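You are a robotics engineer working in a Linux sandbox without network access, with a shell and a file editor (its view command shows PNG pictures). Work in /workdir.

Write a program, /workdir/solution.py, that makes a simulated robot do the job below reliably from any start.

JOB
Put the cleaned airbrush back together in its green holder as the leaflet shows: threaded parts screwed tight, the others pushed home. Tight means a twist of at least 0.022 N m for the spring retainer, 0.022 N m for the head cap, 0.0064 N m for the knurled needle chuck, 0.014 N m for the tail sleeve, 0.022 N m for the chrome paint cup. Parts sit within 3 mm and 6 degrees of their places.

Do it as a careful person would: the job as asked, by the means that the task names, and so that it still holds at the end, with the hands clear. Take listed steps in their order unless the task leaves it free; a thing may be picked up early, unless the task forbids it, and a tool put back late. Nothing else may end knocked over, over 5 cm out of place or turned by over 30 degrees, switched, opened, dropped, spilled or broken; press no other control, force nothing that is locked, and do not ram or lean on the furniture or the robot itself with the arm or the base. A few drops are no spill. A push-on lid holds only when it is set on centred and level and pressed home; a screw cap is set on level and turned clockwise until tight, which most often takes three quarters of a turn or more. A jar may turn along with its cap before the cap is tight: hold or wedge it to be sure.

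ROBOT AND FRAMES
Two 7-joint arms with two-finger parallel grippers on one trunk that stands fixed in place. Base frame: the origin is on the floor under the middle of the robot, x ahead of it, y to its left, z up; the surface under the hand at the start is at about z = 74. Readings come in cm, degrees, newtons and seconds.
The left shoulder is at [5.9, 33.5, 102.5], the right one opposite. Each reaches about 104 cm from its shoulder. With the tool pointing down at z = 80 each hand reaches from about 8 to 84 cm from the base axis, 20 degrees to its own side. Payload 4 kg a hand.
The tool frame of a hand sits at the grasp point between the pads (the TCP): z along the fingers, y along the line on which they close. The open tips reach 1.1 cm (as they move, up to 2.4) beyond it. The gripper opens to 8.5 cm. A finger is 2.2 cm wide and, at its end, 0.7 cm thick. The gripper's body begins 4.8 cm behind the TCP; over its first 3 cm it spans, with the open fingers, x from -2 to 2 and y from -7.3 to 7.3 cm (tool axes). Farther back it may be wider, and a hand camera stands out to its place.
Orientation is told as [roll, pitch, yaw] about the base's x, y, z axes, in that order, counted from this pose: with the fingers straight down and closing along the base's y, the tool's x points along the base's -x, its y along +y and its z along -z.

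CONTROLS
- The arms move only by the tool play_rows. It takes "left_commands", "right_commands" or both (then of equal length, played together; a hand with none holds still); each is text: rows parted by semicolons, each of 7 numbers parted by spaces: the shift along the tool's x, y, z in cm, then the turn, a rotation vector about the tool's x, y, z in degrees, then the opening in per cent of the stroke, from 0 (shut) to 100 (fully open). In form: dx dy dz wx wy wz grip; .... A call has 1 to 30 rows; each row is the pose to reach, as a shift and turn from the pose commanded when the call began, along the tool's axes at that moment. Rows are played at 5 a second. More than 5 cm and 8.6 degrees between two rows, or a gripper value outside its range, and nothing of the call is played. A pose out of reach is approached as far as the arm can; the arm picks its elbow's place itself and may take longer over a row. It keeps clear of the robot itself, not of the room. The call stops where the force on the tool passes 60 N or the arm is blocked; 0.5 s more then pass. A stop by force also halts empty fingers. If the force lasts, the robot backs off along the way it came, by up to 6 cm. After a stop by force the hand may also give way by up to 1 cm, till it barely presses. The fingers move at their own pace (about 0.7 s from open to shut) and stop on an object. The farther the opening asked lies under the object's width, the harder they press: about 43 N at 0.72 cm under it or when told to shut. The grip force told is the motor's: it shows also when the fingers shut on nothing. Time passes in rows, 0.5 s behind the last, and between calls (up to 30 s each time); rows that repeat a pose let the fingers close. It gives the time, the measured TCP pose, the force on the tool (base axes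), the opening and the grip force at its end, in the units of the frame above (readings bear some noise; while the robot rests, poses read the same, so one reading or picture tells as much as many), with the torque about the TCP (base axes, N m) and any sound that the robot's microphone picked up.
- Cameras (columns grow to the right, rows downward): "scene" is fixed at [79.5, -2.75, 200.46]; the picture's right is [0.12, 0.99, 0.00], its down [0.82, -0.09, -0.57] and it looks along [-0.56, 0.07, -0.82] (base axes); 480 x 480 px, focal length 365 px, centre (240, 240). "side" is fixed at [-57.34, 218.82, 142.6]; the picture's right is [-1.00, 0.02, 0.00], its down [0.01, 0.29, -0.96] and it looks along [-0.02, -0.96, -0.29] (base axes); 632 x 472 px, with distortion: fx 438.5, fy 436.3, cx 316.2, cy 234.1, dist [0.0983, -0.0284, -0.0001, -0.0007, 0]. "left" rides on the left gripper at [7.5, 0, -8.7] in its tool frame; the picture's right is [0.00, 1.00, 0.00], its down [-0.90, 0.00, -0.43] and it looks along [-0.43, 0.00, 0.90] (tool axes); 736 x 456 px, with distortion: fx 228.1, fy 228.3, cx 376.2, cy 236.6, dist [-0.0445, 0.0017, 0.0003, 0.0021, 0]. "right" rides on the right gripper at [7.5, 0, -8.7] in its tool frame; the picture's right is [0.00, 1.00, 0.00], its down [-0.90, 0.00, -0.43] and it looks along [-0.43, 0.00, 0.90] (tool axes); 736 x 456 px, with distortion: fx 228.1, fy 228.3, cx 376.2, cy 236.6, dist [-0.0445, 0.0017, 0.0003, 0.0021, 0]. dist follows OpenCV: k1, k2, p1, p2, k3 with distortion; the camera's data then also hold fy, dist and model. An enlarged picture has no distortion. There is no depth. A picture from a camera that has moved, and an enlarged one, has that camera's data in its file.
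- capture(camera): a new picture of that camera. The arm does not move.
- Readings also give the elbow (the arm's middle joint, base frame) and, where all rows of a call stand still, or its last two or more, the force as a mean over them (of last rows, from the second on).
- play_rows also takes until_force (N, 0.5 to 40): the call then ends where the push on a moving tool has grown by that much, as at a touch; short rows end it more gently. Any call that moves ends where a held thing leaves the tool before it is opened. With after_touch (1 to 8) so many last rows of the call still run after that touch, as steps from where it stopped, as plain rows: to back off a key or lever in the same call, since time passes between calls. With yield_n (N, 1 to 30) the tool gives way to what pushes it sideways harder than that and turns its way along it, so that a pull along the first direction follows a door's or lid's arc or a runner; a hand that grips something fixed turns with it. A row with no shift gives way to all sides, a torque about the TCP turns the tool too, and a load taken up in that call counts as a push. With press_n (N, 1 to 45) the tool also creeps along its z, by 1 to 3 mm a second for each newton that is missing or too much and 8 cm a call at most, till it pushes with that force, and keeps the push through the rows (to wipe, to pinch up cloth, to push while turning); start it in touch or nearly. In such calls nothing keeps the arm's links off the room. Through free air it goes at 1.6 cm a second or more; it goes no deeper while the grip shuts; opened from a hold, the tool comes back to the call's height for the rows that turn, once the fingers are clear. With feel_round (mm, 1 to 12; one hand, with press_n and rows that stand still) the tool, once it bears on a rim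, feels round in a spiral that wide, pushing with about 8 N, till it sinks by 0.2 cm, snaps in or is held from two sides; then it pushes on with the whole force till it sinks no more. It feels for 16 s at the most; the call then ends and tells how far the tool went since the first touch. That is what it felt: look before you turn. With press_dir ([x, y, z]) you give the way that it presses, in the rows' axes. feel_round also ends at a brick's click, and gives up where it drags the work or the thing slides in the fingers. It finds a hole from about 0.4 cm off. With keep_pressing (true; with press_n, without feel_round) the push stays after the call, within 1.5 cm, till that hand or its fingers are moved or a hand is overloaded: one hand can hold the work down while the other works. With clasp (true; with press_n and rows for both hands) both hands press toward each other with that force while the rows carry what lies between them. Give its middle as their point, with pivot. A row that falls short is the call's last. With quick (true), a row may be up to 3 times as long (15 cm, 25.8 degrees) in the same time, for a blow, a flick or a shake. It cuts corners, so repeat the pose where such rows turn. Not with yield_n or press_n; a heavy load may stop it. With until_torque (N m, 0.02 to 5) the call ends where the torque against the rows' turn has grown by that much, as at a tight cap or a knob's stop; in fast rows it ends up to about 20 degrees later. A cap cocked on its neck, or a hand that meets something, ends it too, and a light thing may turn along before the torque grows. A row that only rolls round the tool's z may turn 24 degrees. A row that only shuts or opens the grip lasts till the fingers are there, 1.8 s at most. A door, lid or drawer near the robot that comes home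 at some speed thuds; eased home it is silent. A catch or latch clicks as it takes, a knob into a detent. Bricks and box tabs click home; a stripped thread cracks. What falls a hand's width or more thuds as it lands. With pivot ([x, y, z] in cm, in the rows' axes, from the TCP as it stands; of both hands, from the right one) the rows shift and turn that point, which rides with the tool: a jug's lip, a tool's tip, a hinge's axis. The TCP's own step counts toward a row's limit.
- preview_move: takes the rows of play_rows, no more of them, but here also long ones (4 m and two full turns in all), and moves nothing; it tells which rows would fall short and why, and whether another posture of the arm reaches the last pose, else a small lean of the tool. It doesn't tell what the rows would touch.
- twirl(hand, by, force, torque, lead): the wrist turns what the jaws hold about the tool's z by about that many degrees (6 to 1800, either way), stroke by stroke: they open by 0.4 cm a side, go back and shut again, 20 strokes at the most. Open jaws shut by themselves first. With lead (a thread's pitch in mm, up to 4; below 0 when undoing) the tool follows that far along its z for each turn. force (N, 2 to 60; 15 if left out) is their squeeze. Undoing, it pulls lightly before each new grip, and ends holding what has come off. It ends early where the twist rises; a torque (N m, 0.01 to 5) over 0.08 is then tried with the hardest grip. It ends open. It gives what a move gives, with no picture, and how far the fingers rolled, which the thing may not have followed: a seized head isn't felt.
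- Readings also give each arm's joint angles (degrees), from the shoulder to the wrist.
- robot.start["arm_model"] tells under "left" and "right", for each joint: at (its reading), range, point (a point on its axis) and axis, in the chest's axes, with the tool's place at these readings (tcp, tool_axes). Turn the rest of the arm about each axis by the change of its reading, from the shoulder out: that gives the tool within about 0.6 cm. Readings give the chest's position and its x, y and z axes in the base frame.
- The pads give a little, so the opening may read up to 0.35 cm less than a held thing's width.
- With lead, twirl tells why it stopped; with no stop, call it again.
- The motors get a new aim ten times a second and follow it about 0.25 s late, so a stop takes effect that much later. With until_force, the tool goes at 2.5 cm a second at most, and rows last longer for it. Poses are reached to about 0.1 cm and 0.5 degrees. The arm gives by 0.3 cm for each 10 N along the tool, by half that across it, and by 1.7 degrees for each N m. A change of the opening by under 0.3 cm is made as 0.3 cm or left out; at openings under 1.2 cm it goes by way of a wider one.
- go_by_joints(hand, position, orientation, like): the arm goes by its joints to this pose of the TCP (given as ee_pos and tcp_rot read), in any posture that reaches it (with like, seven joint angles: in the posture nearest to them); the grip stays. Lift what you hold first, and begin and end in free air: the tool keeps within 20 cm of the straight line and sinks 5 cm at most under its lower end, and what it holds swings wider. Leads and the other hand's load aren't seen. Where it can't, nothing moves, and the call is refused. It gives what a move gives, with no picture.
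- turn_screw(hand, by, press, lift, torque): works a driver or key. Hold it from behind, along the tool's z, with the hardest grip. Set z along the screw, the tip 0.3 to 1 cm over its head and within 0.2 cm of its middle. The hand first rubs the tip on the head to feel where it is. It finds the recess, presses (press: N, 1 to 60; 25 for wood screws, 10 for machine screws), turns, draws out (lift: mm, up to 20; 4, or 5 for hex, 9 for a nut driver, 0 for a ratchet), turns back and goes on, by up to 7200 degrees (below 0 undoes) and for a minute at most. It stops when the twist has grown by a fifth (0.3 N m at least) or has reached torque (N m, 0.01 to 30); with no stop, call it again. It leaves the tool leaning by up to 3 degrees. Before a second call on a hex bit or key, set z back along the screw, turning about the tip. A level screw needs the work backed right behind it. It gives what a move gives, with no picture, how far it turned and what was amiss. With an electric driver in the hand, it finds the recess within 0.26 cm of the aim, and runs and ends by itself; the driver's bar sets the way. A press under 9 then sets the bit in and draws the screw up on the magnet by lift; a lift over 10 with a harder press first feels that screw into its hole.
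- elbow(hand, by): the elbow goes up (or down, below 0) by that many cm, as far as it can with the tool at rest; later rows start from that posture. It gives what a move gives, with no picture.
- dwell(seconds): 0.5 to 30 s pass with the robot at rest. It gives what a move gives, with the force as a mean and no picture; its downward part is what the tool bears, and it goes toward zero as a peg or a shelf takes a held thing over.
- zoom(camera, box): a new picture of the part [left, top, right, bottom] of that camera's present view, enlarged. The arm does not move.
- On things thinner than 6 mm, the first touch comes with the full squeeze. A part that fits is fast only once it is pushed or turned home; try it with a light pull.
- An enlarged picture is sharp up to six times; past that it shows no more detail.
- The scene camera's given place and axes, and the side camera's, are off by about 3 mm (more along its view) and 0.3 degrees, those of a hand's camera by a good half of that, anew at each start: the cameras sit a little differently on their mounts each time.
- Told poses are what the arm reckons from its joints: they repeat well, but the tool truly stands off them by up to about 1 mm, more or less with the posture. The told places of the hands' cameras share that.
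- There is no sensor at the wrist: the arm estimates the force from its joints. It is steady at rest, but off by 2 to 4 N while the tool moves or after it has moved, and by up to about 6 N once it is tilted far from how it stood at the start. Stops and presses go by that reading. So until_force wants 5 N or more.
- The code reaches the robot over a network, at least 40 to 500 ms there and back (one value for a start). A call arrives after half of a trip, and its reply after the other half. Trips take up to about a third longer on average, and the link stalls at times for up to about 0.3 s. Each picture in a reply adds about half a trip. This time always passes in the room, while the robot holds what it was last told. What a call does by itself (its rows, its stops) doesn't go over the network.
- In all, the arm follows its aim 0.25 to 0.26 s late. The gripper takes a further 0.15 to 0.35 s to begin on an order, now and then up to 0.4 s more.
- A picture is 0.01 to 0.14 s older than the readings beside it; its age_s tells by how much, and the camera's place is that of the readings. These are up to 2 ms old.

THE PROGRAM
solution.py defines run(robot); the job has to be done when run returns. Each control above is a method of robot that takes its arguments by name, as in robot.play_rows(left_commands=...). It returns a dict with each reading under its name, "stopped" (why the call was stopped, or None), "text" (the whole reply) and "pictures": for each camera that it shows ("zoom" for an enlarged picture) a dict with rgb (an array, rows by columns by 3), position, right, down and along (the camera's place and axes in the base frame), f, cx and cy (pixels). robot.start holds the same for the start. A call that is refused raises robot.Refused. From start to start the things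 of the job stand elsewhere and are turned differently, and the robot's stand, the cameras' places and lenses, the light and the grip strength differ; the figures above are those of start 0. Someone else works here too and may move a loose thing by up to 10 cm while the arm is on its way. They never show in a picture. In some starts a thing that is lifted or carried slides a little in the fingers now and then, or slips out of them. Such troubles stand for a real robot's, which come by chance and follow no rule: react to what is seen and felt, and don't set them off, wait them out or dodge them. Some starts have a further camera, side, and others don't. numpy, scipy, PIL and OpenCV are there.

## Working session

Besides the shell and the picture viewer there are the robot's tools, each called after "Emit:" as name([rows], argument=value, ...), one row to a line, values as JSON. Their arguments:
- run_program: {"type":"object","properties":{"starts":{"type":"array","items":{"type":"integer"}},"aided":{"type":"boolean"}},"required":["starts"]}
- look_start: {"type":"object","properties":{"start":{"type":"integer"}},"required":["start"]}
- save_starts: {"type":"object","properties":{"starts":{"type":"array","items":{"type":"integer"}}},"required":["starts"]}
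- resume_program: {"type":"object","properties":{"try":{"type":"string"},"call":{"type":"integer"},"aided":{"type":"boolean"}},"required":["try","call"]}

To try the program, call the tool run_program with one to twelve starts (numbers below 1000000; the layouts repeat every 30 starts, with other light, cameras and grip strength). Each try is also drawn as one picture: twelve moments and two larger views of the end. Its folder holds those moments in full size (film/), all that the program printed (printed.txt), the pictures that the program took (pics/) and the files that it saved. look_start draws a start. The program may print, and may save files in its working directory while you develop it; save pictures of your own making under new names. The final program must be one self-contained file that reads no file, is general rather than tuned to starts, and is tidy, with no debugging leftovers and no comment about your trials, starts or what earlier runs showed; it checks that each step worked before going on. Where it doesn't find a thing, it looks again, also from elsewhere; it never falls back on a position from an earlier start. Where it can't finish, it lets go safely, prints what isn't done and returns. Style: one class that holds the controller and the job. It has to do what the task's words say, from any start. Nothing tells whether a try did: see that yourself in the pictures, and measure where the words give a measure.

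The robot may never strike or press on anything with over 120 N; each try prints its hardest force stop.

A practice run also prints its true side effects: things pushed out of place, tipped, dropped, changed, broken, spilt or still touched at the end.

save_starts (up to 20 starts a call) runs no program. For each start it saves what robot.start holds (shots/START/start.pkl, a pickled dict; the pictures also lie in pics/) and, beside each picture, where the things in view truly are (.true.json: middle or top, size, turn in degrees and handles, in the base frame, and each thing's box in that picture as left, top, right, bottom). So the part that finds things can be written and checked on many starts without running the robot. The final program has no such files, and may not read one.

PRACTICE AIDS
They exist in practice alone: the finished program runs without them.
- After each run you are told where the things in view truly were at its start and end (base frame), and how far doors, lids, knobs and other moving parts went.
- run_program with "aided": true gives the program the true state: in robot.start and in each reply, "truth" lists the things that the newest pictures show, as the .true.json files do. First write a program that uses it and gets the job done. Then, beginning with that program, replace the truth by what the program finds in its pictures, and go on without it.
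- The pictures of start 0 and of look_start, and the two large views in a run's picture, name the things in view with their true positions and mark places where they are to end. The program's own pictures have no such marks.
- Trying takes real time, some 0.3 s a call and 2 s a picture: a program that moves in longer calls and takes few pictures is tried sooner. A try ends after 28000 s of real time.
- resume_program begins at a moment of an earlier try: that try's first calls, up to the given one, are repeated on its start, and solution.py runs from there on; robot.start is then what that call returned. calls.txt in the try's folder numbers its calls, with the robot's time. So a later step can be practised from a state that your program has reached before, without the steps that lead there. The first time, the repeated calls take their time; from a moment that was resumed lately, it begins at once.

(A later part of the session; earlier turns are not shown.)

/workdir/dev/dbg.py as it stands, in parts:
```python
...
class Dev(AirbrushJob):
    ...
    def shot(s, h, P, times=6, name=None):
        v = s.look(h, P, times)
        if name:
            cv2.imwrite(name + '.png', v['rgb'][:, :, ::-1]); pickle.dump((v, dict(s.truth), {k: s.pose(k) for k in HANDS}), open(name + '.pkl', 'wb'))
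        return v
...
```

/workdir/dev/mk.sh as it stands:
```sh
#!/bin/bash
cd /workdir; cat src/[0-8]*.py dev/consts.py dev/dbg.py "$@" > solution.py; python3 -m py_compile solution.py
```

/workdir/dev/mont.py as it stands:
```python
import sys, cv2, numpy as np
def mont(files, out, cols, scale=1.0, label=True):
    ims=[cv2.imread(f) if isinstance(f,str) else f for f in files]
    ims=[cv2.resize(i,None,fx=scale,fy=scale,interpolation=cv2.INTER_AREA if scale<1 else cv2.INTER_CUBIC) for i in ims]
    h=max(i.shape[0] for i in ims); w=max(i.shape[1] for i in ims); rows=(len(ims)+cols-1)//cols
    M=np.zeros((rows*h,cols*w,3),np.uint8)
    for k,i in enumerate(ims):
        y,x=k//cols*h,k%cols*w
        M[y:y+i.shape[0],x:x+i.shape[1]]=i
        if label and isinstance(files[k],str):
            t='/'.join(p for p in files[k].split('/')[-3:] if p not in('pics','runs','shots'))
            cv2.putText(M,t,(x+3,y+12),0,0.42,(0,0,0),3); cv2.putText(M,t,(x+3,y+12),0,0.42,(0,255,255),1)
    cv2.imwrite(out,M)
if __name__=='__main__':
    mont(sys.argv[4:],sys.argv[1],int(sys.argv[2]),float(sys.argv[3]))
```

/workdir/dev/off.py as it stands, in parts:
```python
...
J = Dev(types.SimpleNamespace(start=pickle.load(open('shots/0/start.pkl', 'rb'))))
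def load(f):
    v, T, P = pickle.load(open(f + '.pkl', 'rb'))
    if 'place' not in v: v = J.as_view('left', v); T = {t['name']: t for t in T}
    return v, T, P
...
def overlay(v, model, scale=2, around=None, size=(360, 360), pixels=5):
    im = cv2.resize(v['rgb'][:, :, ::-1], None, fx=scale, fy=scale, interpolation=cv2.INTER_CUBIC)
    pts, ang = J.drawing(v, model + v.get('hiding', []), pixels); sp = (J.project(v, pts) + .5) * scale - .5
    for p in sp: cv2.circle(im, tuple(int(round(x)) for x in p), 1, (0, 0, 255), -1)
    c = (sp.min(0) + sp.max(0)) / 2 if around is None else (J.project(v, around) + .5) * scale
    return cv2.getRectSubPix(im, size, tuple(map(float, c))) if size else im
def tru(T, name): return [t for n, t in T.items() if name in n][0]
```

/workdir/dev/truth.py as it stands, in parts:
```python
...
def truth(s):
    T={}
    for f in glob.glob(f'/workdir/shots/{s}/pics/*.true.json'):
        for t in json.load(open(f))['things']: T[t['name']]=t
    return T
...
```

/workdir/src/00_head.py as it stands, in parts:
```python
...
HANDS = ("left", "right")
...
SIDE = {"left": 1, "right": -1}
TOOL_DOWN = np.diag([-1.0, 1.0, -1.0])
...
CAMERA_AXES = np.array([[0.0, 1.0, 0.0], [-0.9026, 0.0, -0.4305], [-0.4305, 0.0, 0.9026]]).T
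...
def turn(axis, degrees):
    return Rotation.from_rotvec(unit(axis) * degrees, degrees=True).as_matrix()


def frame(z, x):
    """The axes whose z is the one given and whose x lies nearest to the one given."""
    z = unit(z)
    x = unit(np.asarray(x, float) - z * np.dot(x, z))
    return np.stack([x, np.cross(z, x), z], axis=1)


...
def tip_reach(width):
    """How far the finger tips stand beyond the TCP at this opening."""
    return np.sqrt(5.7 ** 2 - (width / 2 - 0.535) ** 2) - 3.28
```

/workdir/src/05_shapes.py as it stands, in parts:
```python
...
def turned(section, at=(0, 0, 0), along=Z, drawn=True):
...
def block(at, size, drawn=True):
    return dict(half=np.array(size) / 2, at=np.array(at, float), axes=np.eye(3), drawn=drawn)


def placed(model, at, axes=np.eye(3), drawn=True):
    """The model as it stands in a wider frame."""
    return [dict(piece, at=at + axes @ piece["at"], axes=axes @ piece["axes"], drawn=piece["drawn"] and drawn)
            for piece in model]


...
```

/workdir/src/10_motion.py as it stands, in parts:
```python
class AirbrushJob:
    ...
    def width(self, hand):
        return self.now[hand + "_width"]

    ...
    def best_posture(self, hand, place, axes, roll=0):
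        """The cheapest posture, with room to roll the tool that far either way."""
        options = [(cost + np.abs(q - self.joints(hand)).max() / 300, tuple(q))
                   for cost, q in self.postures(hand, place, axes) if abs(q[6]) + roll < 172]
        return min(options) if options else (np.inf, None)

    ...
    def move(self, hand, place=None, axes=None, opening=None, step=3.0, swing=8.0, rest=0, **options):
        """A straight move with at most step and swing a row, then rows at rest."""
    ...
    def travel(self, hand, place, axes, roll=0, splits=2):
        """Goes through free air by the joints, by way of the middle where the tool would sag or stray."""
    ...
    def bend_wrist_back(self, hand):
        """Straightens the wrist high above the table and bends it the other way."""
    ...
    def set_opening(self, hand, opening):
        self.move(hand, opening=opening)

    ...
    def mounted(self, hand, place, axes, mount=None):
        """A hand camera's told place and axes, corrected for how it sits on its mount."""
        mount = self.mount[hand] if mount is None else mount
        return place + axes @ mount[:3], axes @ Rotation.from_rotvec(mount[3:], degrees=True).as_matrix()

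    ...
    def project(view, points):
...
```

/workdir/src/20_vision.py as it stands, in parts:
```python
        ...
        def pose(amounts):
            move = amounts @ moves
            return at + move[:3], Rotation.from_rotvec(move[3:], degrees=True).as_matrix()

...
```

View /workdir/v/m1.png

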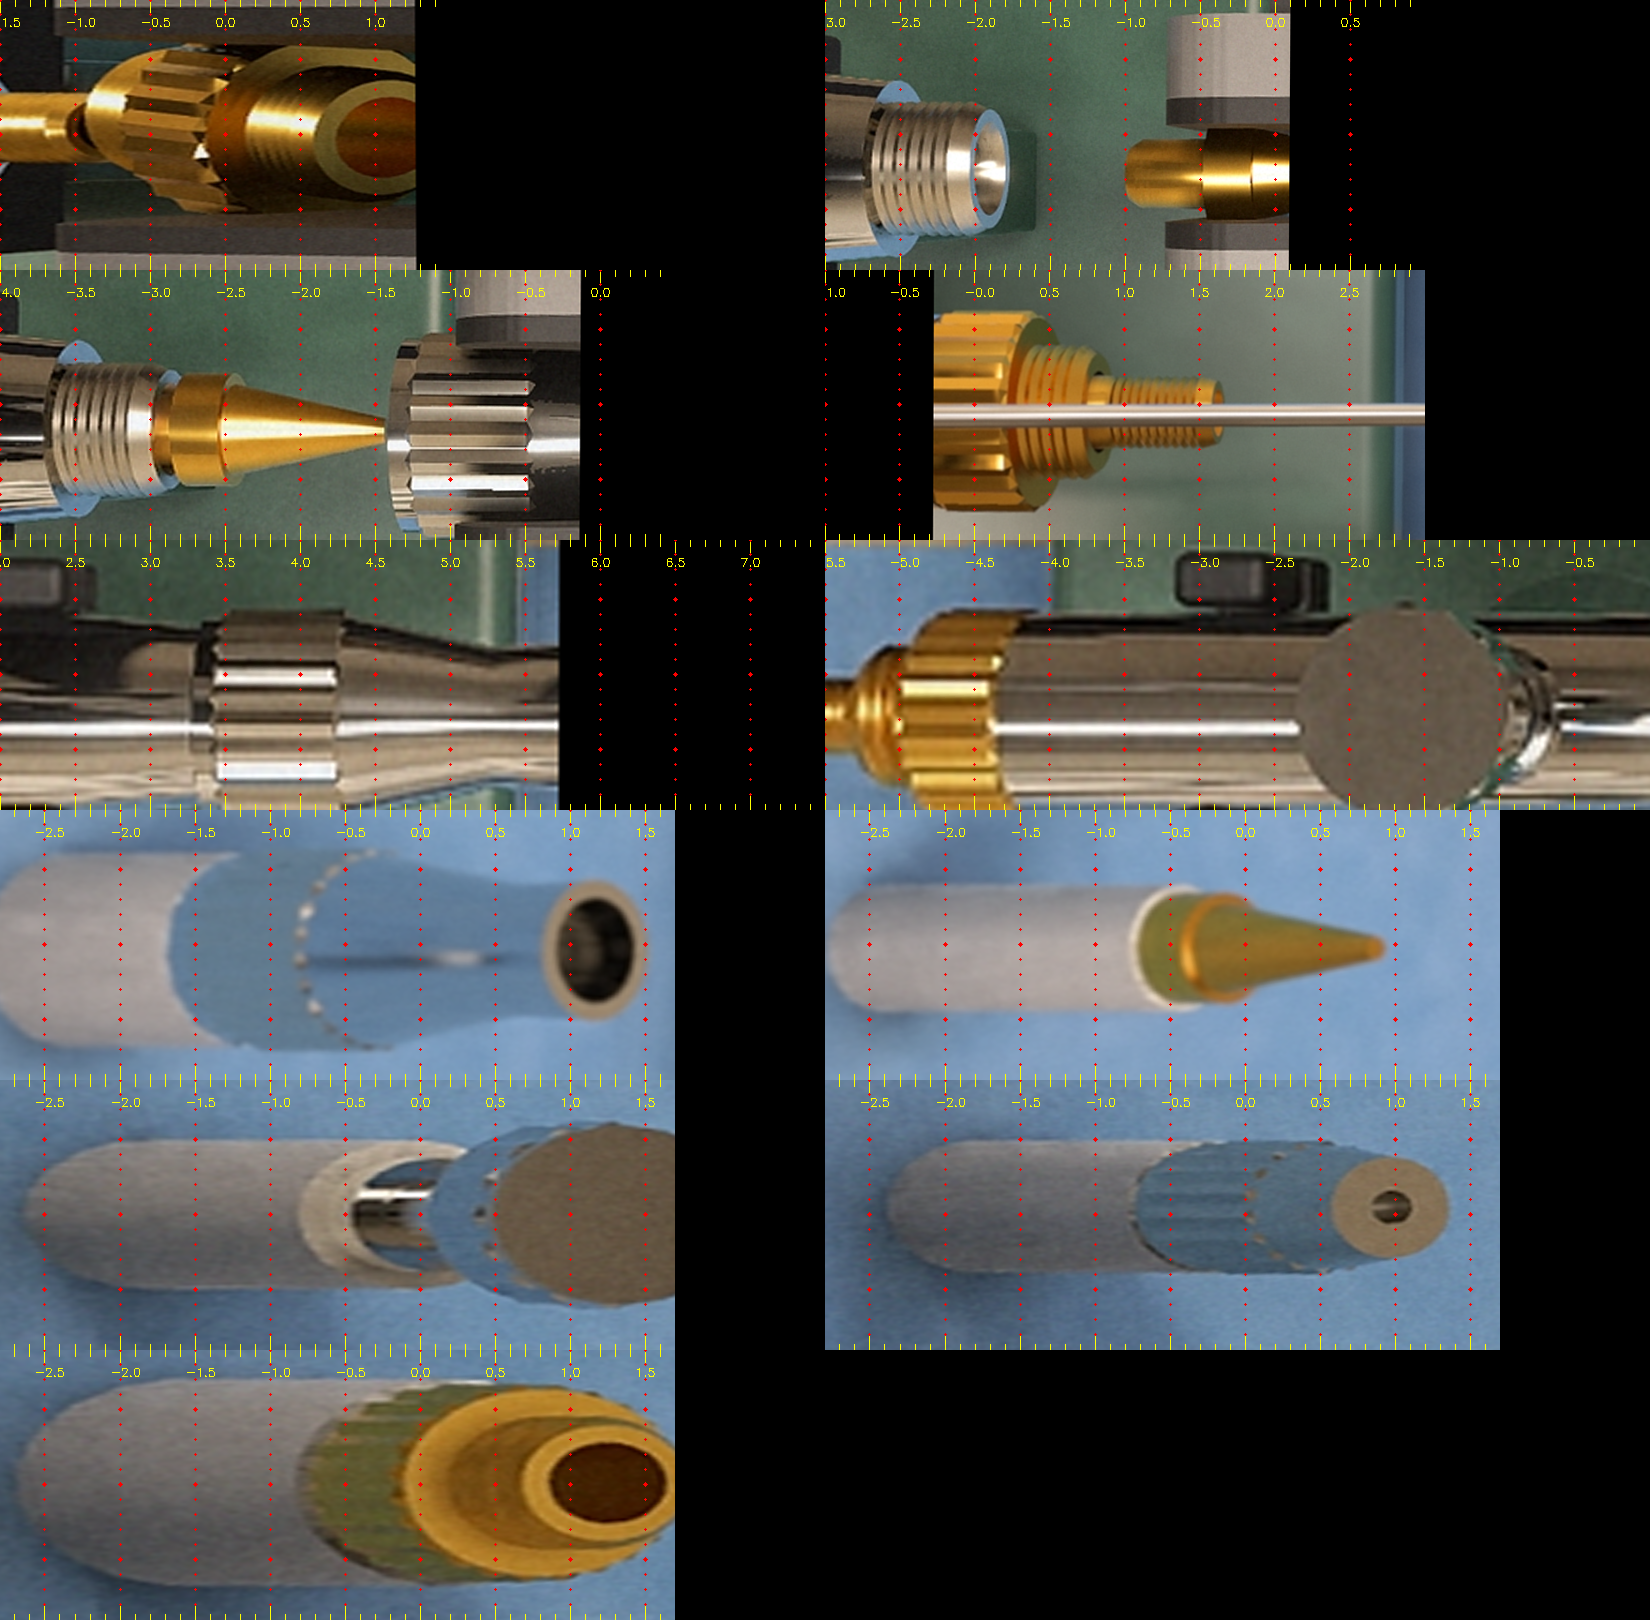

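```bash
cd /workdir; cat > src/07_things.py <<'EOF'
# ------------------------------------------------------------------------ things
# A part's origin is the middle of its leading end, and its z runs back from there.

SECTIONS = {
    "trigger": [(0, 0), (0, 0.22), (1.6, 0.22), (1.6, 0.6), (2.0, 0.6), (2.0, 0)],
    "tube": [(0, 0), (0, 0.44), (0.5, 0.44), (0.5, 0.23), (4.4, 0.23), (4.4, 0.15), (3.4, 0.15), (3.4, 0)],
    "spring": [(0, 0.28), (0, 0.41), (1.4, 0.41), (1.4, 0.28), (0, 0.28)],
    "retainer": [(0, 0.28), (0, 0.46), (0.55, 0.46), (0.55, 0.66), (1.1, 0.66), (1.1, 0.44), (1.6, 0.44), (1.6, 0.28), (0, 0.28)],
    "nozzle": [(0, 0), (0, 0.23), (0.55, 0.23), (0.55, 0.37), (0.85, 0.37), (0.85, 0.3), (1.8, 0.085), (1.8, 0)],
    "cap": [(0, 0.48), (0, 0.66), (0.95, 0.66), (1.85, 0.46), (2.3, 0.46), (2.3, 0.35), (1.3, 0.35), (0, 0.48)],
    "needle": [(0, 0), (0, 0.02), (1.2, 0.07), (11.9, 0.07), (11.9, 0)],
    "chuck": [(0, 0.26), (0, 0.44), (0.7, 0.44), (1.2, 0.33), (1.2, 0.11), (0.7, 0.11), (0.7, 0.26), (0, 0.26)],
    "tail": [(0, 0.48), (0, 0.7), (0.6, 0.7), (2.0, 0.68), (5.3, 0.4), (5.7, 0.2), (5.7, 0), (3, 0), (3, 0.48), (0, 0.48)],
    "cup": [(0, 0.36), (0, 0.52), (0.8, 0.52), (2.0, 1.3), (3.4, 1.3), (3.4, 1.2), (2.0, 1.2), (0.8, 0.36), (0, 0.36)],
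    "lid": [(0, 0), (0, 1.15), (0.6, 1.15), (0.6, 1.4), (0.85, 1.4), (0.85, 0.6), (1.8, 0.6), (1.8, 0)],
}
PARTS = {name: [turned(section)] for name, section in SECTIONS.items()}

# On the board: where a part stands (from the board's middle and top), and its stand's radii and height.
STANDS = {
    "trigger": ((-9.5, -11.5, 1.2), 0.5, 0.25, 1.8),
    "tube": ((-2.5, -11.5, 0), 1.0, 0.55, 1.3),
    "spring": ((4.5, -11.5, 1.4), 0.44, 0.2, 1.4),
    "retainer": ((-9.5, -18.5, 1.2), 0.7, 0.5, 1.76),
    "chuck": ((-2.5, -18.5, 1.6), 0.44, 0.2, 1.6),
    "tail": ((4.5, -18.5, 0), 0, 0, 0),
    "needle": ((-2.5, -25.4, 0), 0.5, 0.11, 4.5),
    "nozzle": ((-6.0, 11.5, 1.45), 0.41, 0.25, 2.0),
    "cap": ((2.0, 11.5, 1.2), 0.65, 0.3, 1.2),
}


def ring(outer, inner, height, at=(0, 0, 0)):
    return turned([(0, inner), (0, outer), (height, outer), (height, inner), (0, inner)], at)


def stand_of(name):
    """A part's stand, in the part's axes."""
    place, outer, inner, height = STANDS[name]
    return [ring(outer, inner, height, (0, 0, -place[2]))] if height else []


# The barrel's origin is where its stem meets its axis; y points to its front and z up.
BARREL = [
    turned([(-3.0, 0.54), (-3.0, 0.65), (3.0, 0.65), (4.0, 0.58), (4.0, 0.45), (4.6, 0.45), (4.6, 0.32), (4.0, 0.25), (4.0, 0),
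            (-1, 0), (-1, 0.54), (-3.0, 0.54)], along=Y),
    turned([(0.4, 0), (0.4, 0.5), (2.4, 0.5), (2.6, 0.42), (3.4, 0.42), (3.4, 0)], along=-Z),
    turned([(0.4, 0), (0.4, 0.42), (0.9, 0.42), (0.9, 0.25), (0.4, 0.25)]),
    turned([(0.4, 0), (0.4, 0.42), (0.8, 0.42), (0.8, 0.33), (1.3, 0.33), (1.3, 0.2), (0.4, 0.2)], at=(0, 2.15, 0)),
]

# The holder's origin is under its socket, on what it stands on; its axes are those of the barrel in it.
HOLDER = [
    block((0, 0.5, 0.8), (7.6, 11.0, 1.6)),
    turned([(1.6, 0.725), (1.6, 1.0), (5.5, 1.0), (5.5, 0.725), (1.6, 0.725)]),
    *(block((0, y, 3.9), (0.9, 0.55, 4.6)) for y in (-1.8, 2.8)),
    *(block((0, y, 6.35), (2.0, 0.6, 0.3)) for y in (-1.8, 2.8)),
    *(block((x, y, 6.9), (0.3, 0.6, 0.8)) for y in (-1.8, 2.8) for x in (-0.85, 0.85)),
]


EOF
cat > /tmp/t.py <<'EOF'
exec(open('/workdir/dev/off.py').read())
import time
ims=[]
N={'trigger':'trigger','tube':'needle tube','spring':'needle spring','retainer':'retainer','chuck':'chuck','tail':'tail','nozzle':'nozzle','cap':'head cap'}
B=np.array([42,-11.5,74.9])
for n in N:
    v,T,P=load('runs/005_start7/z_'+n); at=B+STANDS[n][0]; m=PARTS[n]+stand_of(n)
    t0=time.time(); a,ax,s=J.fit([v],m,at,np.eye(3),[X*.6,Y*.6]); print(n,a-at,'%.2f'%s,'%.2fs'%(time.time()-t0))
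    ims.append(overlay(v,placed(m,a,ax),2.5 if n not in('tail','tube') else 1.6,size=(300,520)))
for n,f in (('cap','006_start7/cap_side'),('nozzle','006_start7/noz_side')):
    v,T,P=load('runs/'+f); at=B+STANDS[n][0]; m=PARTS[n]+stand_of(n)
    a,ax,s=J.fit([v],m,at,np.eye(3),[X*.6,Y*.6]); print(n,a-at,'%.2f'%s)
    ims.append(overlay(v,placed(m,a,ax),2.5,size=(300,520)))
mont(ims,'v/m1.png',5)
EOF
python3 /tmp/t.py
```

```text
trigger [0.25 0.01 0.  ] 0.75 0.22s
tube [ 0.3 -0.   0. ] 0.43 0.11s
spring [0.23 0.   0.  ] 0.62 0.16s
retainer [ 0.32 -0.03  0.  ] 0.71 0.15s
chuck [0.32 0.   0.  ] 0.77 0.10s
tail [ 0.33 -0.03  0.  ] 0.70 0.09s
nozzle [ 0.09 -0.01  0.  ] 0.78 0.16s
cap [ 0.11 -0.01  0.  ] 0.71 0.08s
cap [-0.03 -0.    0.  ] 0.72
nozzle [-0.01  0.01  0.  ] 0.74
```

View /workdir/v/m1.png

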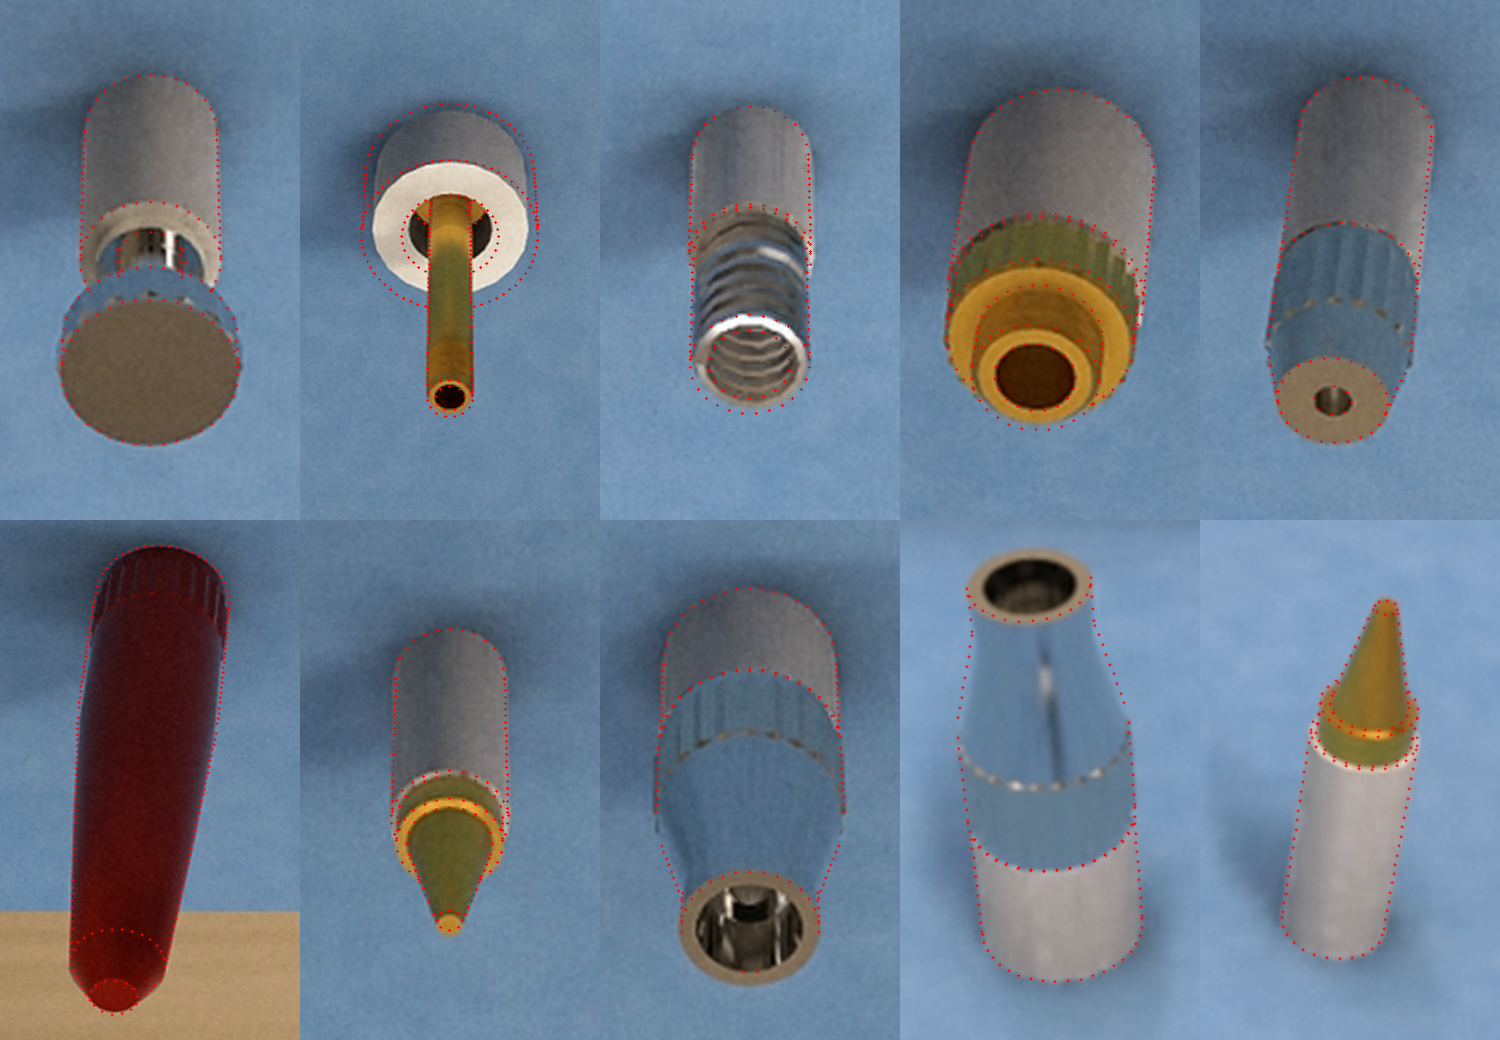

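```bash
cd /workdir; cat > dev/e1.py <<'EOF'
def run(robot):
    j = Dev(robot)
    for h in HANDS: j.bend_wrist_back(h)
    for h in HANDS: j.shot(h, None, 1, 'wide_' + h)
    T = lambda n: np.array([t for k, t in j.truth.items() if n in k][0]['centre'])
    tr = T('trigger'); yaw = [t for k, t in j.truth.items() if 'trigger' in k][0]['yaw'] + 90; RB = turn(Z, yaw)
    B = tr - RB @ [-9.5, -11.5, 0]; B[2] = 74.9; print('board', B, yaw)
    full = abs(B[0] - 42) < .3 and abs(B[1] + 11.5) < .3
    for h in (R, L):
        A = frame(-Z, -SIDE[h] * Y); P = B + RB @ (STANDS['trigger'][0] if h == R else STANDS['nozzle'][0]) * [1, 1, 0]
        Q = B + RB @ [-7, -5 if h == R else 5, 0]
        j.travel(h, Q + Z * 22, A, 90); j.move(h, Q + Z * 13, rest=1)
        for w in (8.5, 5, 1.5):
            j.set_opening(h, w); j.move(h, rest=2); p, a = j.pose(h); print(h, 'width', j.width(h))
            for s in ((-1, 1) if w > 2 else (0,)):
                v = j.shot(h, p + a @ [1.1, s * (w / 2 + .4), 1.2], 6, f'f_{h}_{w}_{s}')
                pickle.dump(j.width(h), open(f'f_{h}_{w}_{s}.w', 'wb'))
        j.set_opening(h, 3)
        k = 0
        for z in (14, 8):
            for d in ((-90, -45, 0, 45, 90) if z == 14 else (90, 45, 0, -45, -90)):
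                j.move(h, P + Z * z, turn(Z, d) @ A, swing=8, rest=2); j.shot(h, P + Z * 1.5, 6, f'c_{h}_{k:02d}'); k += 1
        for d in ((3, 0), (0, 3), (-3, 0), (0, -3)):
            j.move(h, P + Z * 10 + np.r_[d, 0], A, rest=2); j.shot(h, P + Z * 1.5, 6, f'c_{h}_{k:02d}'); k += 1
        if full:
            for n in (('tube', 'spring', 'retainer', 'chuck', 'tail', 'needle') if h == R else ('cap',)):
                P = B + RB @ STANDS[n][0]; top = P[2] + SECTIONS[n][-3][0]
                j.move(h, j.aim[h][0] * [1, 1, 0] + Z * 93); j.move(h, [*P[:2], 93])
                for d in (-45, 45):
                    j.move(h, [*P[:2], max(top + 4.5, 86)], turn(Z, d) @ A, rest=2); j.shot(h, P + Z * (top - P[2]) / 2 * (n != 'needle') + Z * 4 * (n == 'needle'), 6, f'p_{n}_{d}')
            if h == L:
                for n, z, t in (('barrel', 86, 4), ('holder', 90, 3), ('chrome', 85, 6), ('cup lid', 85, 6)):
                    P = T(n); j.move(h, j.aim[h][0] * [1, 1, 0] + Z * 93); j.move(h, [*P[:2], 93])
                    for d in (-70, 0, 70):
                        j.move(h, [*P[:2], z], turn(Z, d) @ A, rest=2); j.shot(h, P, t, f'p_{n.split()[-1]}_{d}')
        j.move(h, j.aim[h][0] * [1, 1, 0] + Z * 98, A)
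        for k, vv in enumerate((-10, 4) if h == R else (4, 18)):
            j.travel(h, B + RB @ [-2, vv, 22], turn(Y, 25) @ TOOL_DOWN); j.set_opening(h, 8.5); j.shot(h, None, 1, f'over_{h}_{k}')
        j.travel(h, [36, 30 * SIDE[h], 104], TOOL_DOWN)
EOF
dev/mk.sh dev/x.py dev/e1.py
```

```text
(no output)
```

Emit:
run_program(starts=[7,2,16], aided=true)

```text
start 7: the program crashed; ended at 194 s after 96 calls; force stops 0; side effects: none; picture: runs/044_start7/film.png
truly, at the start (base frame, cm): airbrush holder middle [43.0, -11.5, 78.5], turned -90.0 degrees; bare airbrush barrel middle [32.7, -11.8, 75.5], turned 0.0 degrees; return spring middle [46.5, -23.0, 77.0], turned -90.0 degrees; trigger button middle [32.5, -23.0, 77.1], turned -90.0 degrees; needle tube middle [39.5, -23.0, 77.1], turned -90.0 degrees; spring retainer middle [32.5, -30.0, 76.9], turned -90.0 degrees; brass nozzle middle [36.0, 0.0, 77.3], turned -90.0 degrees; head cap middle [44.0, 0.0, 77.2], turned -90.0 degrees; long needle middle [39.5, -36.9, 80.8], turned -90.0 degrees; knurled needle chuck middle [39.5, -30.0, 77.1], turned -90.0 degrees; tail sleeve middle [46.5, -30.0, 77.7], turned -90.0 degrees; chrome paint cup middle [41.3, 6.8, 76.0], turned 75.0 degrees; paint cup lid middle [53.5, -14.4, 75.8], turned -143.0 degrees; airbrush board middle [42.0, -11.5, 76.7], turned -90.0 degrees; airbrush leaflet middle [70.2, -2.8, 87.3], turned -98.0 degrees; orange t-shirt middle [67.3, -65.2, 77.6], its own corners (two of the hem, then the upper outer ends) [[67.8, -73.1, 74.5], [66.9, -65.9, 74.5], [77.1, -60.2, 74.5], [59.6, -70.7, 74.5]], the middle of its top edge [69.6, -56.8, 74.9], 21% lying open
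truly, at the end (base frame, cm): airbrush holder middle [43.0, -11.5, 78.5], turned -90.0 degrees; bare airbrush barrel middle [32.7, -11.8, 75.5], turned 0.0 degrees; return spring middle [46.5, -23.0, 77.0], turned -90.0 degrees; trigger button middle [32.5, -23.0, 77.1], turned -90.0 degrees; needle tube middle [39.5, -23.0, 77.1], turned -90.0 degrees; spring retainer middle [32.5, -30.0, 76.9], turned -90.0 degrees; head cap middle [44.0, 0.0, 77.2], turned -90.0 degrees; long needle middle [39.5, -36.9, 80.8], turned -90.0 degrees; knurled needle chuck middle [39.5, -30.0, 77.1], turned -90.0 degrees; tail sleeve middle [46.5, -30.0, 77.7], turned -90.0 degrees; chrome paint cup middle [41.3, 6.8, 76.0], turned 75.0 degrees; paint cup lid middle [53.5, -14.4, 75.8], turned -143.0 degrees; airbrush board middle [42.0, -11.5, 76.7], turned -90.0 degrees
board [ 42.  -11.5  74.9] 0.0
right width 8.53
right width 5.05
right width 1.52
Traceback (most recent call last):
  File "solution.py", line 603, in run
    j.travel(h, Q + Z * 22, A, 90); j.move(h, Q + Z * 13, rest=1)
    ~~~~~~~~^^^^^^^^^^^^^^^^^^^^^^
  File "solution.py", line 357, in travel
    raise Trouble(f"no posture of the {hand} arm reaches {np.round(place)}")
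<run_path>.Trouble: no posture of the left arm reaches [35. -6. 97.]

start 2: the program crashed; ended at 127 s after 60 calls; force stops 0; side effects: none; picture: runs/044_start2/film.png
truly, at the start (base frame, cm): airbrush holder middle [50.2, -6.7, 78.5], turned -44.0 degrees; bare airbrush barrel middle [37.3, -4.0, 75.5], turned 0.0 degrees; return spring middle [51.1, -15.1, 77.0], turned -90.0 degrees; trigger button middle [37.1, -15.2, 77.1], turned -90.0 degrees; needle tube middle [44.1, -15.2, 77.1], turned -90.0 degrees; spring retainer middle [37.2, -22.2, 76.9], turned -90.0 degrees; brass nozzle middle [40.5, 7.8, 77.3], turned -90.0 degrees; head cap middle [48.5, 7.8, 77.2], turned -90.0 degrees; long needle middle [44.1, -29.1, 80.8], turned -90.0 degrees; knurled needle chuck middle [44.2, -22.2, 77.1], turned -90.0 degrees; tail sleeve middle [51.2, -22.1, 77.7], turned -90.0 degrees; chrome paint cup middle [58.8, 8.6, 76.0], turned -101.0 degrees; paint cup lid middle [55.4, 16.6, 75.8], turned -109.0 degrees; airbrush board middle [46.6, -3.7, 76.7], turned -90.0 degrees; airbrush leaflet middle [75.1, -8.8, 87.3], turned -94.0 degrees
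truly, at the end (base frame, cm): airbrush holder middle [50.2, -6.7, 78.5], turned -44.0 degrees; bare airbrush barrel middle [37.3, -4.0, 75.5], turned 0.0 degrees; return spring middle [51.1, -15.1, 77.0], turned -90.0 degrees; trigger button middle [37.1, -15.2, 77.1], turned -90.0 degrees; needle tube middle [44.1, -15.2, 77.1], turned -90.0 degrees; spring retainer middle [37.2, -22.2, 76.9], turned -90.0 degrees; head cap middle [48.5, 7.8, 77.2], turned -90.0 degrees; long needle middle [44.1, -29.1, 80.8], turned -90.0 degrees; knurled needle chuck middle [44.2, -22.2, 77.1], turned -90.0 degrees; tail sleeve middle [51.2, -22.1, 77.7], turned -90.0 degrees; chrome paint cup middle [58.8, 8.6, 76.0], turned -101.0 degrees; paint cup lid middle [55.4, 16.6, 75.8], turned -109.0 degrees; airbrush board middle [46.6, -3.7, 76.7], turned -90.0 degrees
board [46.6 -3.7 74.9] 0.0
right width 8.51
right width 5.04
right width 1.52
Traceback (most recent call last):
  File "solution.py", line 603, in run
    j.travel(h, Q + Z * 22, A, 90); j.move(h, Q + Z * 13, rest=1)
    ~~~~~~~~^^^^^^^^^^^^^^^^^^^^^^
  File "solution.py", line 357, in travel
    raise Trouble(f"no posture of the {hand} arm reaches {np.round(place)}")
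<run_path>.Trouble: no posture of the left arm reaches [40.  1. 97.]

start 16: the program crashed; ended at 138 s after 60 calls; force stops 0; side effects: none; picture: runs/044_start16/film.png
truly, at the start (base frame, cm): airbrush holder middle [42.8, -8.8, 78.5], turned 132.0 degrees; bare airbrush barrel middle [31.0, -10.2, 75.5], turned -3.0 degrees; return spring middle [44.2, -22.0, 77.0], turned -93.0 degrees; trigger button middle [30.2, -21.4, 77.1], turned -93.0 degrees; needle tube middle [37.2, -21.7, 77.1], turned -93.0 degrees; spring retainer middle [29.9, -28.4, 76.9], turned -93.0 degrees; brass nozzle middle [34.8, 1.4, 77.3], turned -93.0 degrees; head cap middle [42.8, 1.1, 77.2], turned -93.0 degrees; long needle middle [36.5, -35.6, 80.8], turned -93.0 degrees; knurled needle chuck middle [36.9, -28.7, 77.1], turned -93.0 degrees; tail sleeve middle [43.9, -29.0, 77.7], turned -93.0 degrees; chrome paint cup middle [49.9, -18.3, 76.0], turned 134.0 degrees; paint cup lid middle [51.1, 12.4, 75.8], turned -57.0 degrees; airbrush board middle [40.2, -10.3, 76.7], turned -93.0 degrees; airbrush leaflet middle [71.2, -15.4, 87.3], turned -80.0 degrees
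truly, at the end (base frame, cm): airbrush holder middle [42.8, -8.8, 78.5], turned 132.0 degrees; bare airbrush barrel middle [31.0, -10.2, 75.5], turned -3.0 degrees; return spring middle [44.2, -22.0, 77.0], turned -93.0 degrees; trigger button middle [30.2, -21.4, 77.1], turned -93.0 degrees; needle tube middle [37.2, -21.7, 77.1], turned -93.0 degrees; spring retainer middle [29.9, -28.4, 76.9], turned -93.0 degrees; brass nozzle middle [34.8, 1.4, 77.3], turned -93.0 degrees; head cap middle [42.8, 1.1, 77.2], turned -93.0 degrees; long needle middle [36.5, -35.6, 80.8], turned -93.0 degrees; knurled needle chuck middle [36.9, -28.7, 77.1], turned -93.0 degrees; tail sleeve middle [43.9, -29.0, 77.7], turned -93.0 degrees; chrome paint cup middle [49.9, -18.3, 76.0], turned 134.0 degrees; paint cup lid middle [51.1, 12.4, 75.8], turned -57.0 degrees; airbrush board middle [40.2, -10.3, 76.7], turned -93.0 degrees; airbrush leaflet middle [71.2, -15.4, 87.3], turned -80.0 degrees
board [ 40.29 -10.41  74.9 ] -3.0
right width 8.53
right width 5.04
right width 1.51
Traceback (most recent call last):
  File "solution.py", line 603, in run
    j.travel(h, Q + Z * 22, A, 90); j.move(h, Q + Z * 13, rest=1)
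    ~~~~~~~~^^^^^^^^^^^^^^^^^^^^^^
  File "solution.py", line 357, in travel
    raise Trouble(f"no posture of the {hand} arm reaches {np.round(place)}")
<run_path>.Trouble: no posture of the left arm reaches [34. -5. 97.]
```

```bash
cd /workdir; cat > /tmp/t.py <<'EOF'
exec(open('/workdir/dev/off.py').read())
for h in HANDS:
  for P in ([30,-23,85],[47,-10,85],[61,-18,85],[37,-37,88],[34,0,85],[51,12,85],[36,20,85],[65,25,80],[24,10,80]):
    out=[]
    for d in range(0,360,45):
        c,q=J.best_posture(h,np.array(P,float),frame(-Z,turn(Z,d)@X))
        out.append('   --   ' if q is None else '%3.1f/%4d'%(min(c,9.9),q[6]))
    print(h[0],P,' '.join(out))
EOF
python3 /tmp/t.py; python3 dev/mont.py v/m1.png 3 0.66 runs/044_start7/f_right_{8.5_-1,8.5_1,1.5_0,5_1}.png runs/044_start2/f_right_{8.5_1,1.5_0}.png runs/044_start16/f_right_{8.5_1,1.5_0}.png runs/044_start16/wide_right.png runs/044_start{7,2,16}/over_right_1.png
```

```text
l [30, -23, 85] 1.3/ 131 1.3/  86 1.3/  41 1.3/  -3 1.4/ -45 1.6/ -90 1.7/-135 5.0/ 170
l [47, -10, 85] 1.8/ 150 1.3/ 108 1.3/  63 1.3/  18 1.4/ -26 1.5/ -71 1.7/-116 2.9/-156
l [61, -18, 85]    --       --       --       --       --       --       --       --   
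l [37, -37, 88]    --       --       --       --       --       --       --       --   
l [34, 0, 85] 2.0/ 154 1.0/ 118 1.0/  73 1.0/  28 1.1/ -16 1.3/ -61 1.4/-106 1.9/-146
l [51, 12, 85] 4.4/-161 1.1/ 138 1.1/  93 1.1/  48 1.1/   3 1.3/ -41 1.4/ -86 1.6/-131
l [36, 20, 85] 3.1/-151 1.7/ 142 1.6/ 103 1.6/  58 1.6/  13 1.7/ -31 1.9/ -76 2.0/-121
l [65, 25, 80] 3.4/-158 1.4/ 145 1.2/ 103 1.2/  58 1.2/  13 1.3/ -31 1.4/ -76 1.6/-121
l [24, 10, 80] 3.8/ 153 2.4/ 119 2.4/  74 2.4/  29 2.5/ -15 2.6/ -60 2.8/-105 3.0/-142
r [30, -23, 85] 3.8/-149 3.2/-115 3.2/ -70 3.2/ -25 3.2/  19 3.4/  64 3.5/ 109 3.9/ 147
r [47, -10, 85] 4.0/-162 1.2/-133 1.2/ -88 1.2/ -43 1.2/   1 1.3/  46 1.4/  91 1.6/ 136
r [61, -18, 85] 3.7/-162 1.3/-128 1.3/ -83 1.3/ -38 1.3/   6 1.4/  51 1.6/  96 1.7/ 141
r [37, -37, 88] 2.0/-133 2.0/ -88 2.0/ -43 2.0/   1 2.1/  46 2.2/  91 2.4/ 136 4.2/-157
r [34, 0, 85] 2.5/ 153 1.5/-146 1.2/-106 1.2/ -61 1.2/ -16 1.2/  28 1.3/  73 1.5/ 118
r [51, 12, 85] 2.2/ 150 2.8/-159 1.4/-116 1.4/ -71 1.4/ -26 1.4/  18 1.5/  63 1.7/ 108
r [36, 20, 85] 1.8/ 137 4.6/-165 1.4/-129 1.4/ -84 1.4/ -39 1.4/   5 1.5/  47 1.6/  92
r [65, 25, 80]    --       --       --       --       --       --       --       --   
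r [24, 10, 80] 1.5/ 142 2.7/-157 1.0/-127 1.0/ -82 1.0/ -37 1.0/   7 1.2/  52 1.3/  97
```

View /workdir/v/m1.png

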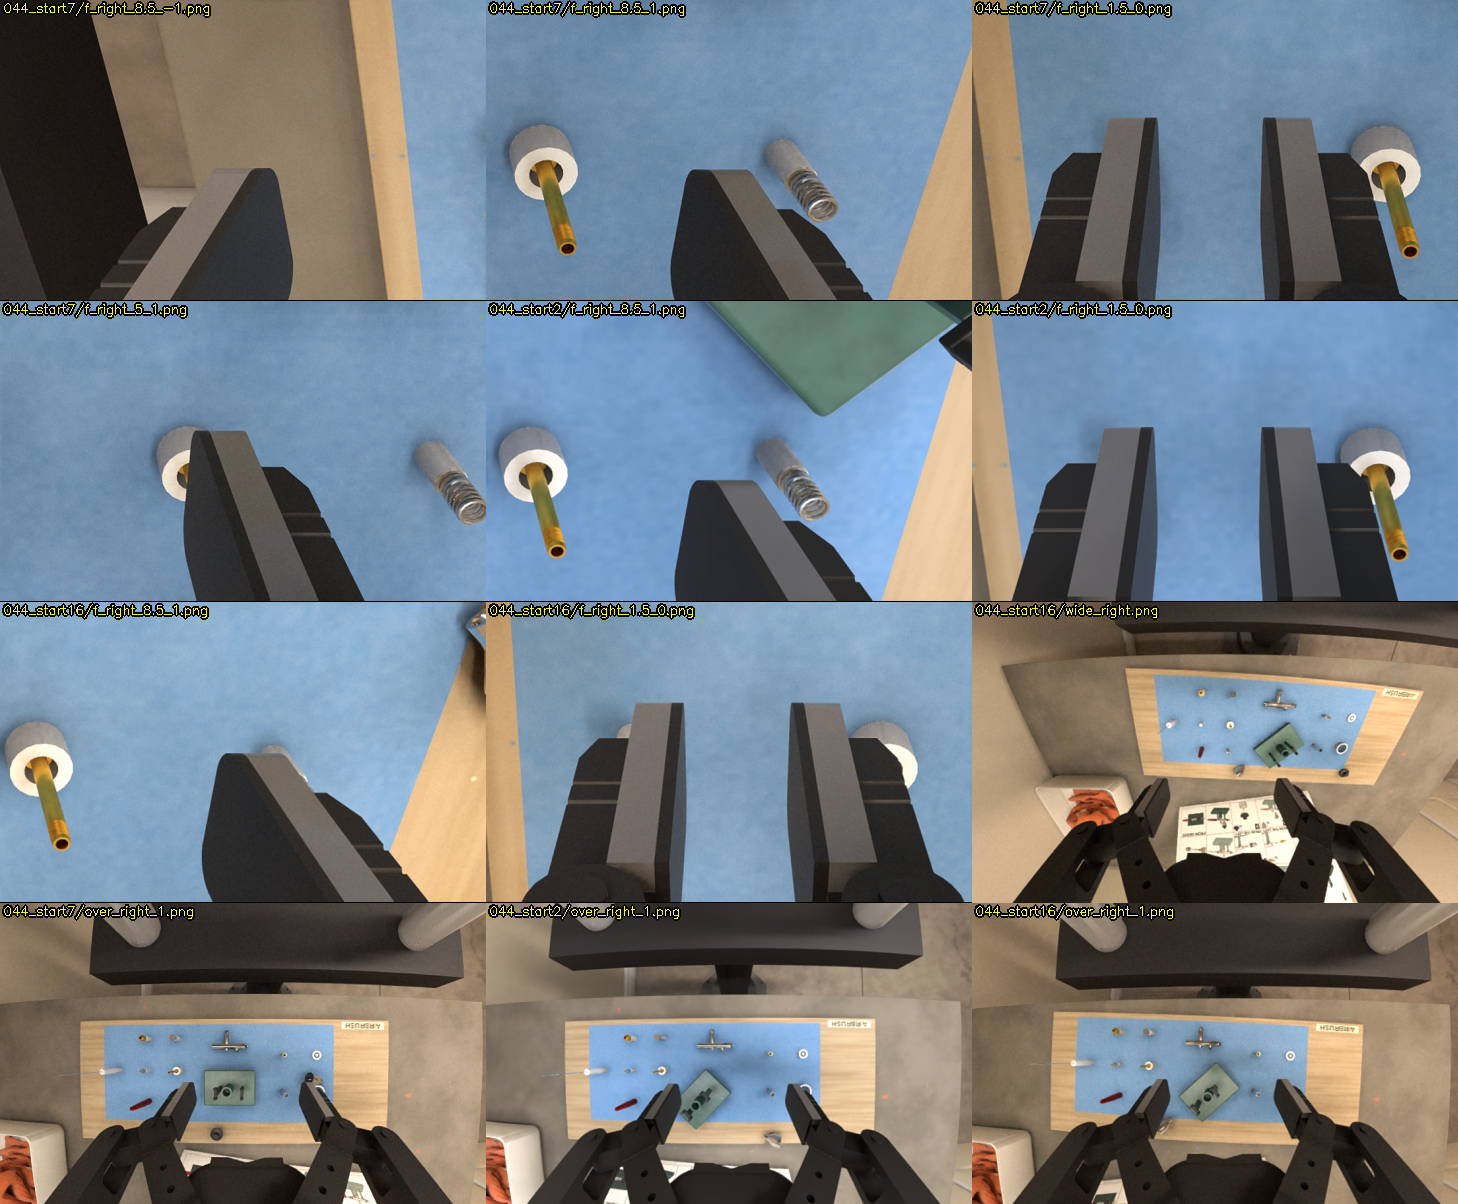

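```bash
cd /workdir; python3 - <<'EOF'
s=open('src/07_things.py').read()
s=s.replace('"trigger": [(0, 0), (0, 0.22), (1.6, 0.22), (1.6, 0.6)','"trigger": [(0, 0), (0, 0.2), (0.75, 0.2), (0.75, 0.36), (1.6, 0.36), (1.6, 0.6)')
s=s.replace('((-2.5, -11.5, 0), 1.0, 0.55, 1.3)','((-2.5, -11.5, 0), 0.88, 0.48, 1.2)')
open('src/07_things.py','w').write(s)
EOF
cat > dev/cal.py <<'EOF'
exec(open('/workdir/dev/off.py').read())
def remount(v, m):
    v['place'], v['axes'] = J.mounted('left', *v['told'], m); return v
def yawcal(run, h, name, m0=np.zeros(6)):
    V = [load(f[:-4]) for f in sorted(glob.glob(f'{run}/c_{h}_*.pkl'))]
    c = np.array(tru(V[0][1], name)['centre']); at = np.r_[c[:2], 74.9 + STANDS[name][0][2]]; model = PARTS[name] + stand_of(name); px = []
    for v, _, _ in V:
        remount(v, m0); a, _, s = J.fit([v], model, at, np.eye(3), [X * .7, Y * .7]); px.append(J.project(v, a + Z))
    def res(p):
        m = np.r_[p[:2], 0, p[2:5]]; m[:3] = CAMERA_AXES.T @ np.r_[p[:2], 0]
        return np.concatenate([J.project(remount(v, m), p[5:]) - q for (v, _, _), q in zip(V, px)])
    r = optimize.least_squares(res, np.r_[np.zeros(5), at + Z]); p = r.x
    return p, r.fun, at + Z, V
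if __name__ == '__main__':
    for s in (7, 2, 16):
        p, f, at, V = yawcal(f'runs/044_start{s}', 'right', 'trigger'); print(s, 'xy', p[:2].round(3), 'rot', p[2:5].round(2), 'target-true', (p[5:] - at).round(2), 'rms px %.2f' % f.std()); print(f.round(1))
        print([tuple(np.round(P['right'][0], 2).tolist()) for _, _, P in V[:5]])
EOF
python3 dev/cal.py
```

```text
7 xy [0.16 0.15] rot [-0.13 -0.41 -0.01] target-true [ 0.29 -0.06  0.03] rms px 1.26
[-0.6  0.7 -0.6  1.   0.2  0.1  0.1  0.3  1.1 -3.9  0.2 -0.3 -0.2  0.4  0.7  0.3  1.5 -1.3 -2.7 -0.9  0.6  2.5  0.1  1.  -1.4  1.2  1.1 -0.9]
[(32.46, -23.0, 88.92), (32.5, -23.01, 88.89), (32.55, -23.01, 88.9), (32.5, -22.97, 88.9), (32.48, -23.03, 88.95)]
2 xy [0.03 0.19] rot [ 0.18 -0.36  0.03] target-true [0.02 0.04 0.23] rms px 0.50
[ 0.2 -0.5  0.   0.1 -0.1  0.5  0.   0.2  0.  -0.2  0.3  0.5  0.3 -1.1  0.6  1.  -0.5 -0.1  0.1 -0.4  0.  -0.6 -0.7 -0.   0.8  0.  -1.   0.6]
[(37.14, -15.17, 88.85), (37.11, -15.18, 88.88), (37.12, -15.21, 88.89), (37.09, -15.22, 88.88), (37.14, -15.19, 88.88)]
16 xy [-0.24 -0.15] rot [ 0.07  0.13 -0.11] target-true [-0.04  0.02  0.09] rms px 0.95
[ 0.4  1.2  0.1 -0.2  1.5 -0.7 -1.3  0.3  1.  -0.  -0.4  1.  -0.6 -0.1  1.4 -0.4 -0.   0.7  0.1 -0.7 -2.3  0.1  0.1 -0.1 -1.3 -1.9  1.5  1. ]
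[(30.21, -21.42, 88.9), (30.23, -21.37, 88.91), (30.22, -21.39, 88.94), (30.23, -21.4, 88.91), (30.22, -21.41, 88.93)]
```

```bash
cd /workdir; cat > /tmp/t.py <<'EOF'
exec(open('/workdir/dev/cal.py').read().split('if __name__')[0])
M={}; ims=[]
for s in (7,2,16):
    p,f,at,V=yawcal(f'runs/044_start{s}','right','trigger'); m=np.r_[CAMERA_AXES.T@np.r_[p[:2],0],p[2:5]]; M[s]=m
    for w,sd in ((1.5,0),(8.5,1),(5,-1)):
        f=f'runs/044_start{s}/f_right_{w}_{sd}'; v,T,P=load(f); remount(v,m); W=pickle.load(open(f+'.w','rb')); p0,a0=P['right']
        # rectify on plane x=1.1
        ys=np.arange(-1.7,1.7,1/130)+sd*(W/2+.4); zs=np.arange(2.6,-1.6,-1/130)+(tip_reach(W)-2.42)
        G=np.stack([np.full((len(zs),len(ys)),1.1),*np.meshgrid(ys,zs)],-1)
        im=cv2.remap(v['rgb'][:,:,::-1],J.project(v,p0+G@a0.T).astype(np.float32),None,cv2.INTER_CUBIC)
        for y in np.outer([-1,1],W/2+np.array([0,.15,.75])).ravel():
            for z in np.arange(-4,.1,.25): cv2.circle(im,(int((y-ys[0])*130),int((zs[0]-tip_reach(W)-z)*130)),1,(0,0,255),-1)
        if s!=2: ims.append(im)
pickle.dump(M,open('/tmp/M.pkl','wb')); mont(ims,'v/m1.png',3)
EOF
python3 /tmp/t.py
```

```text
(no output)
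```

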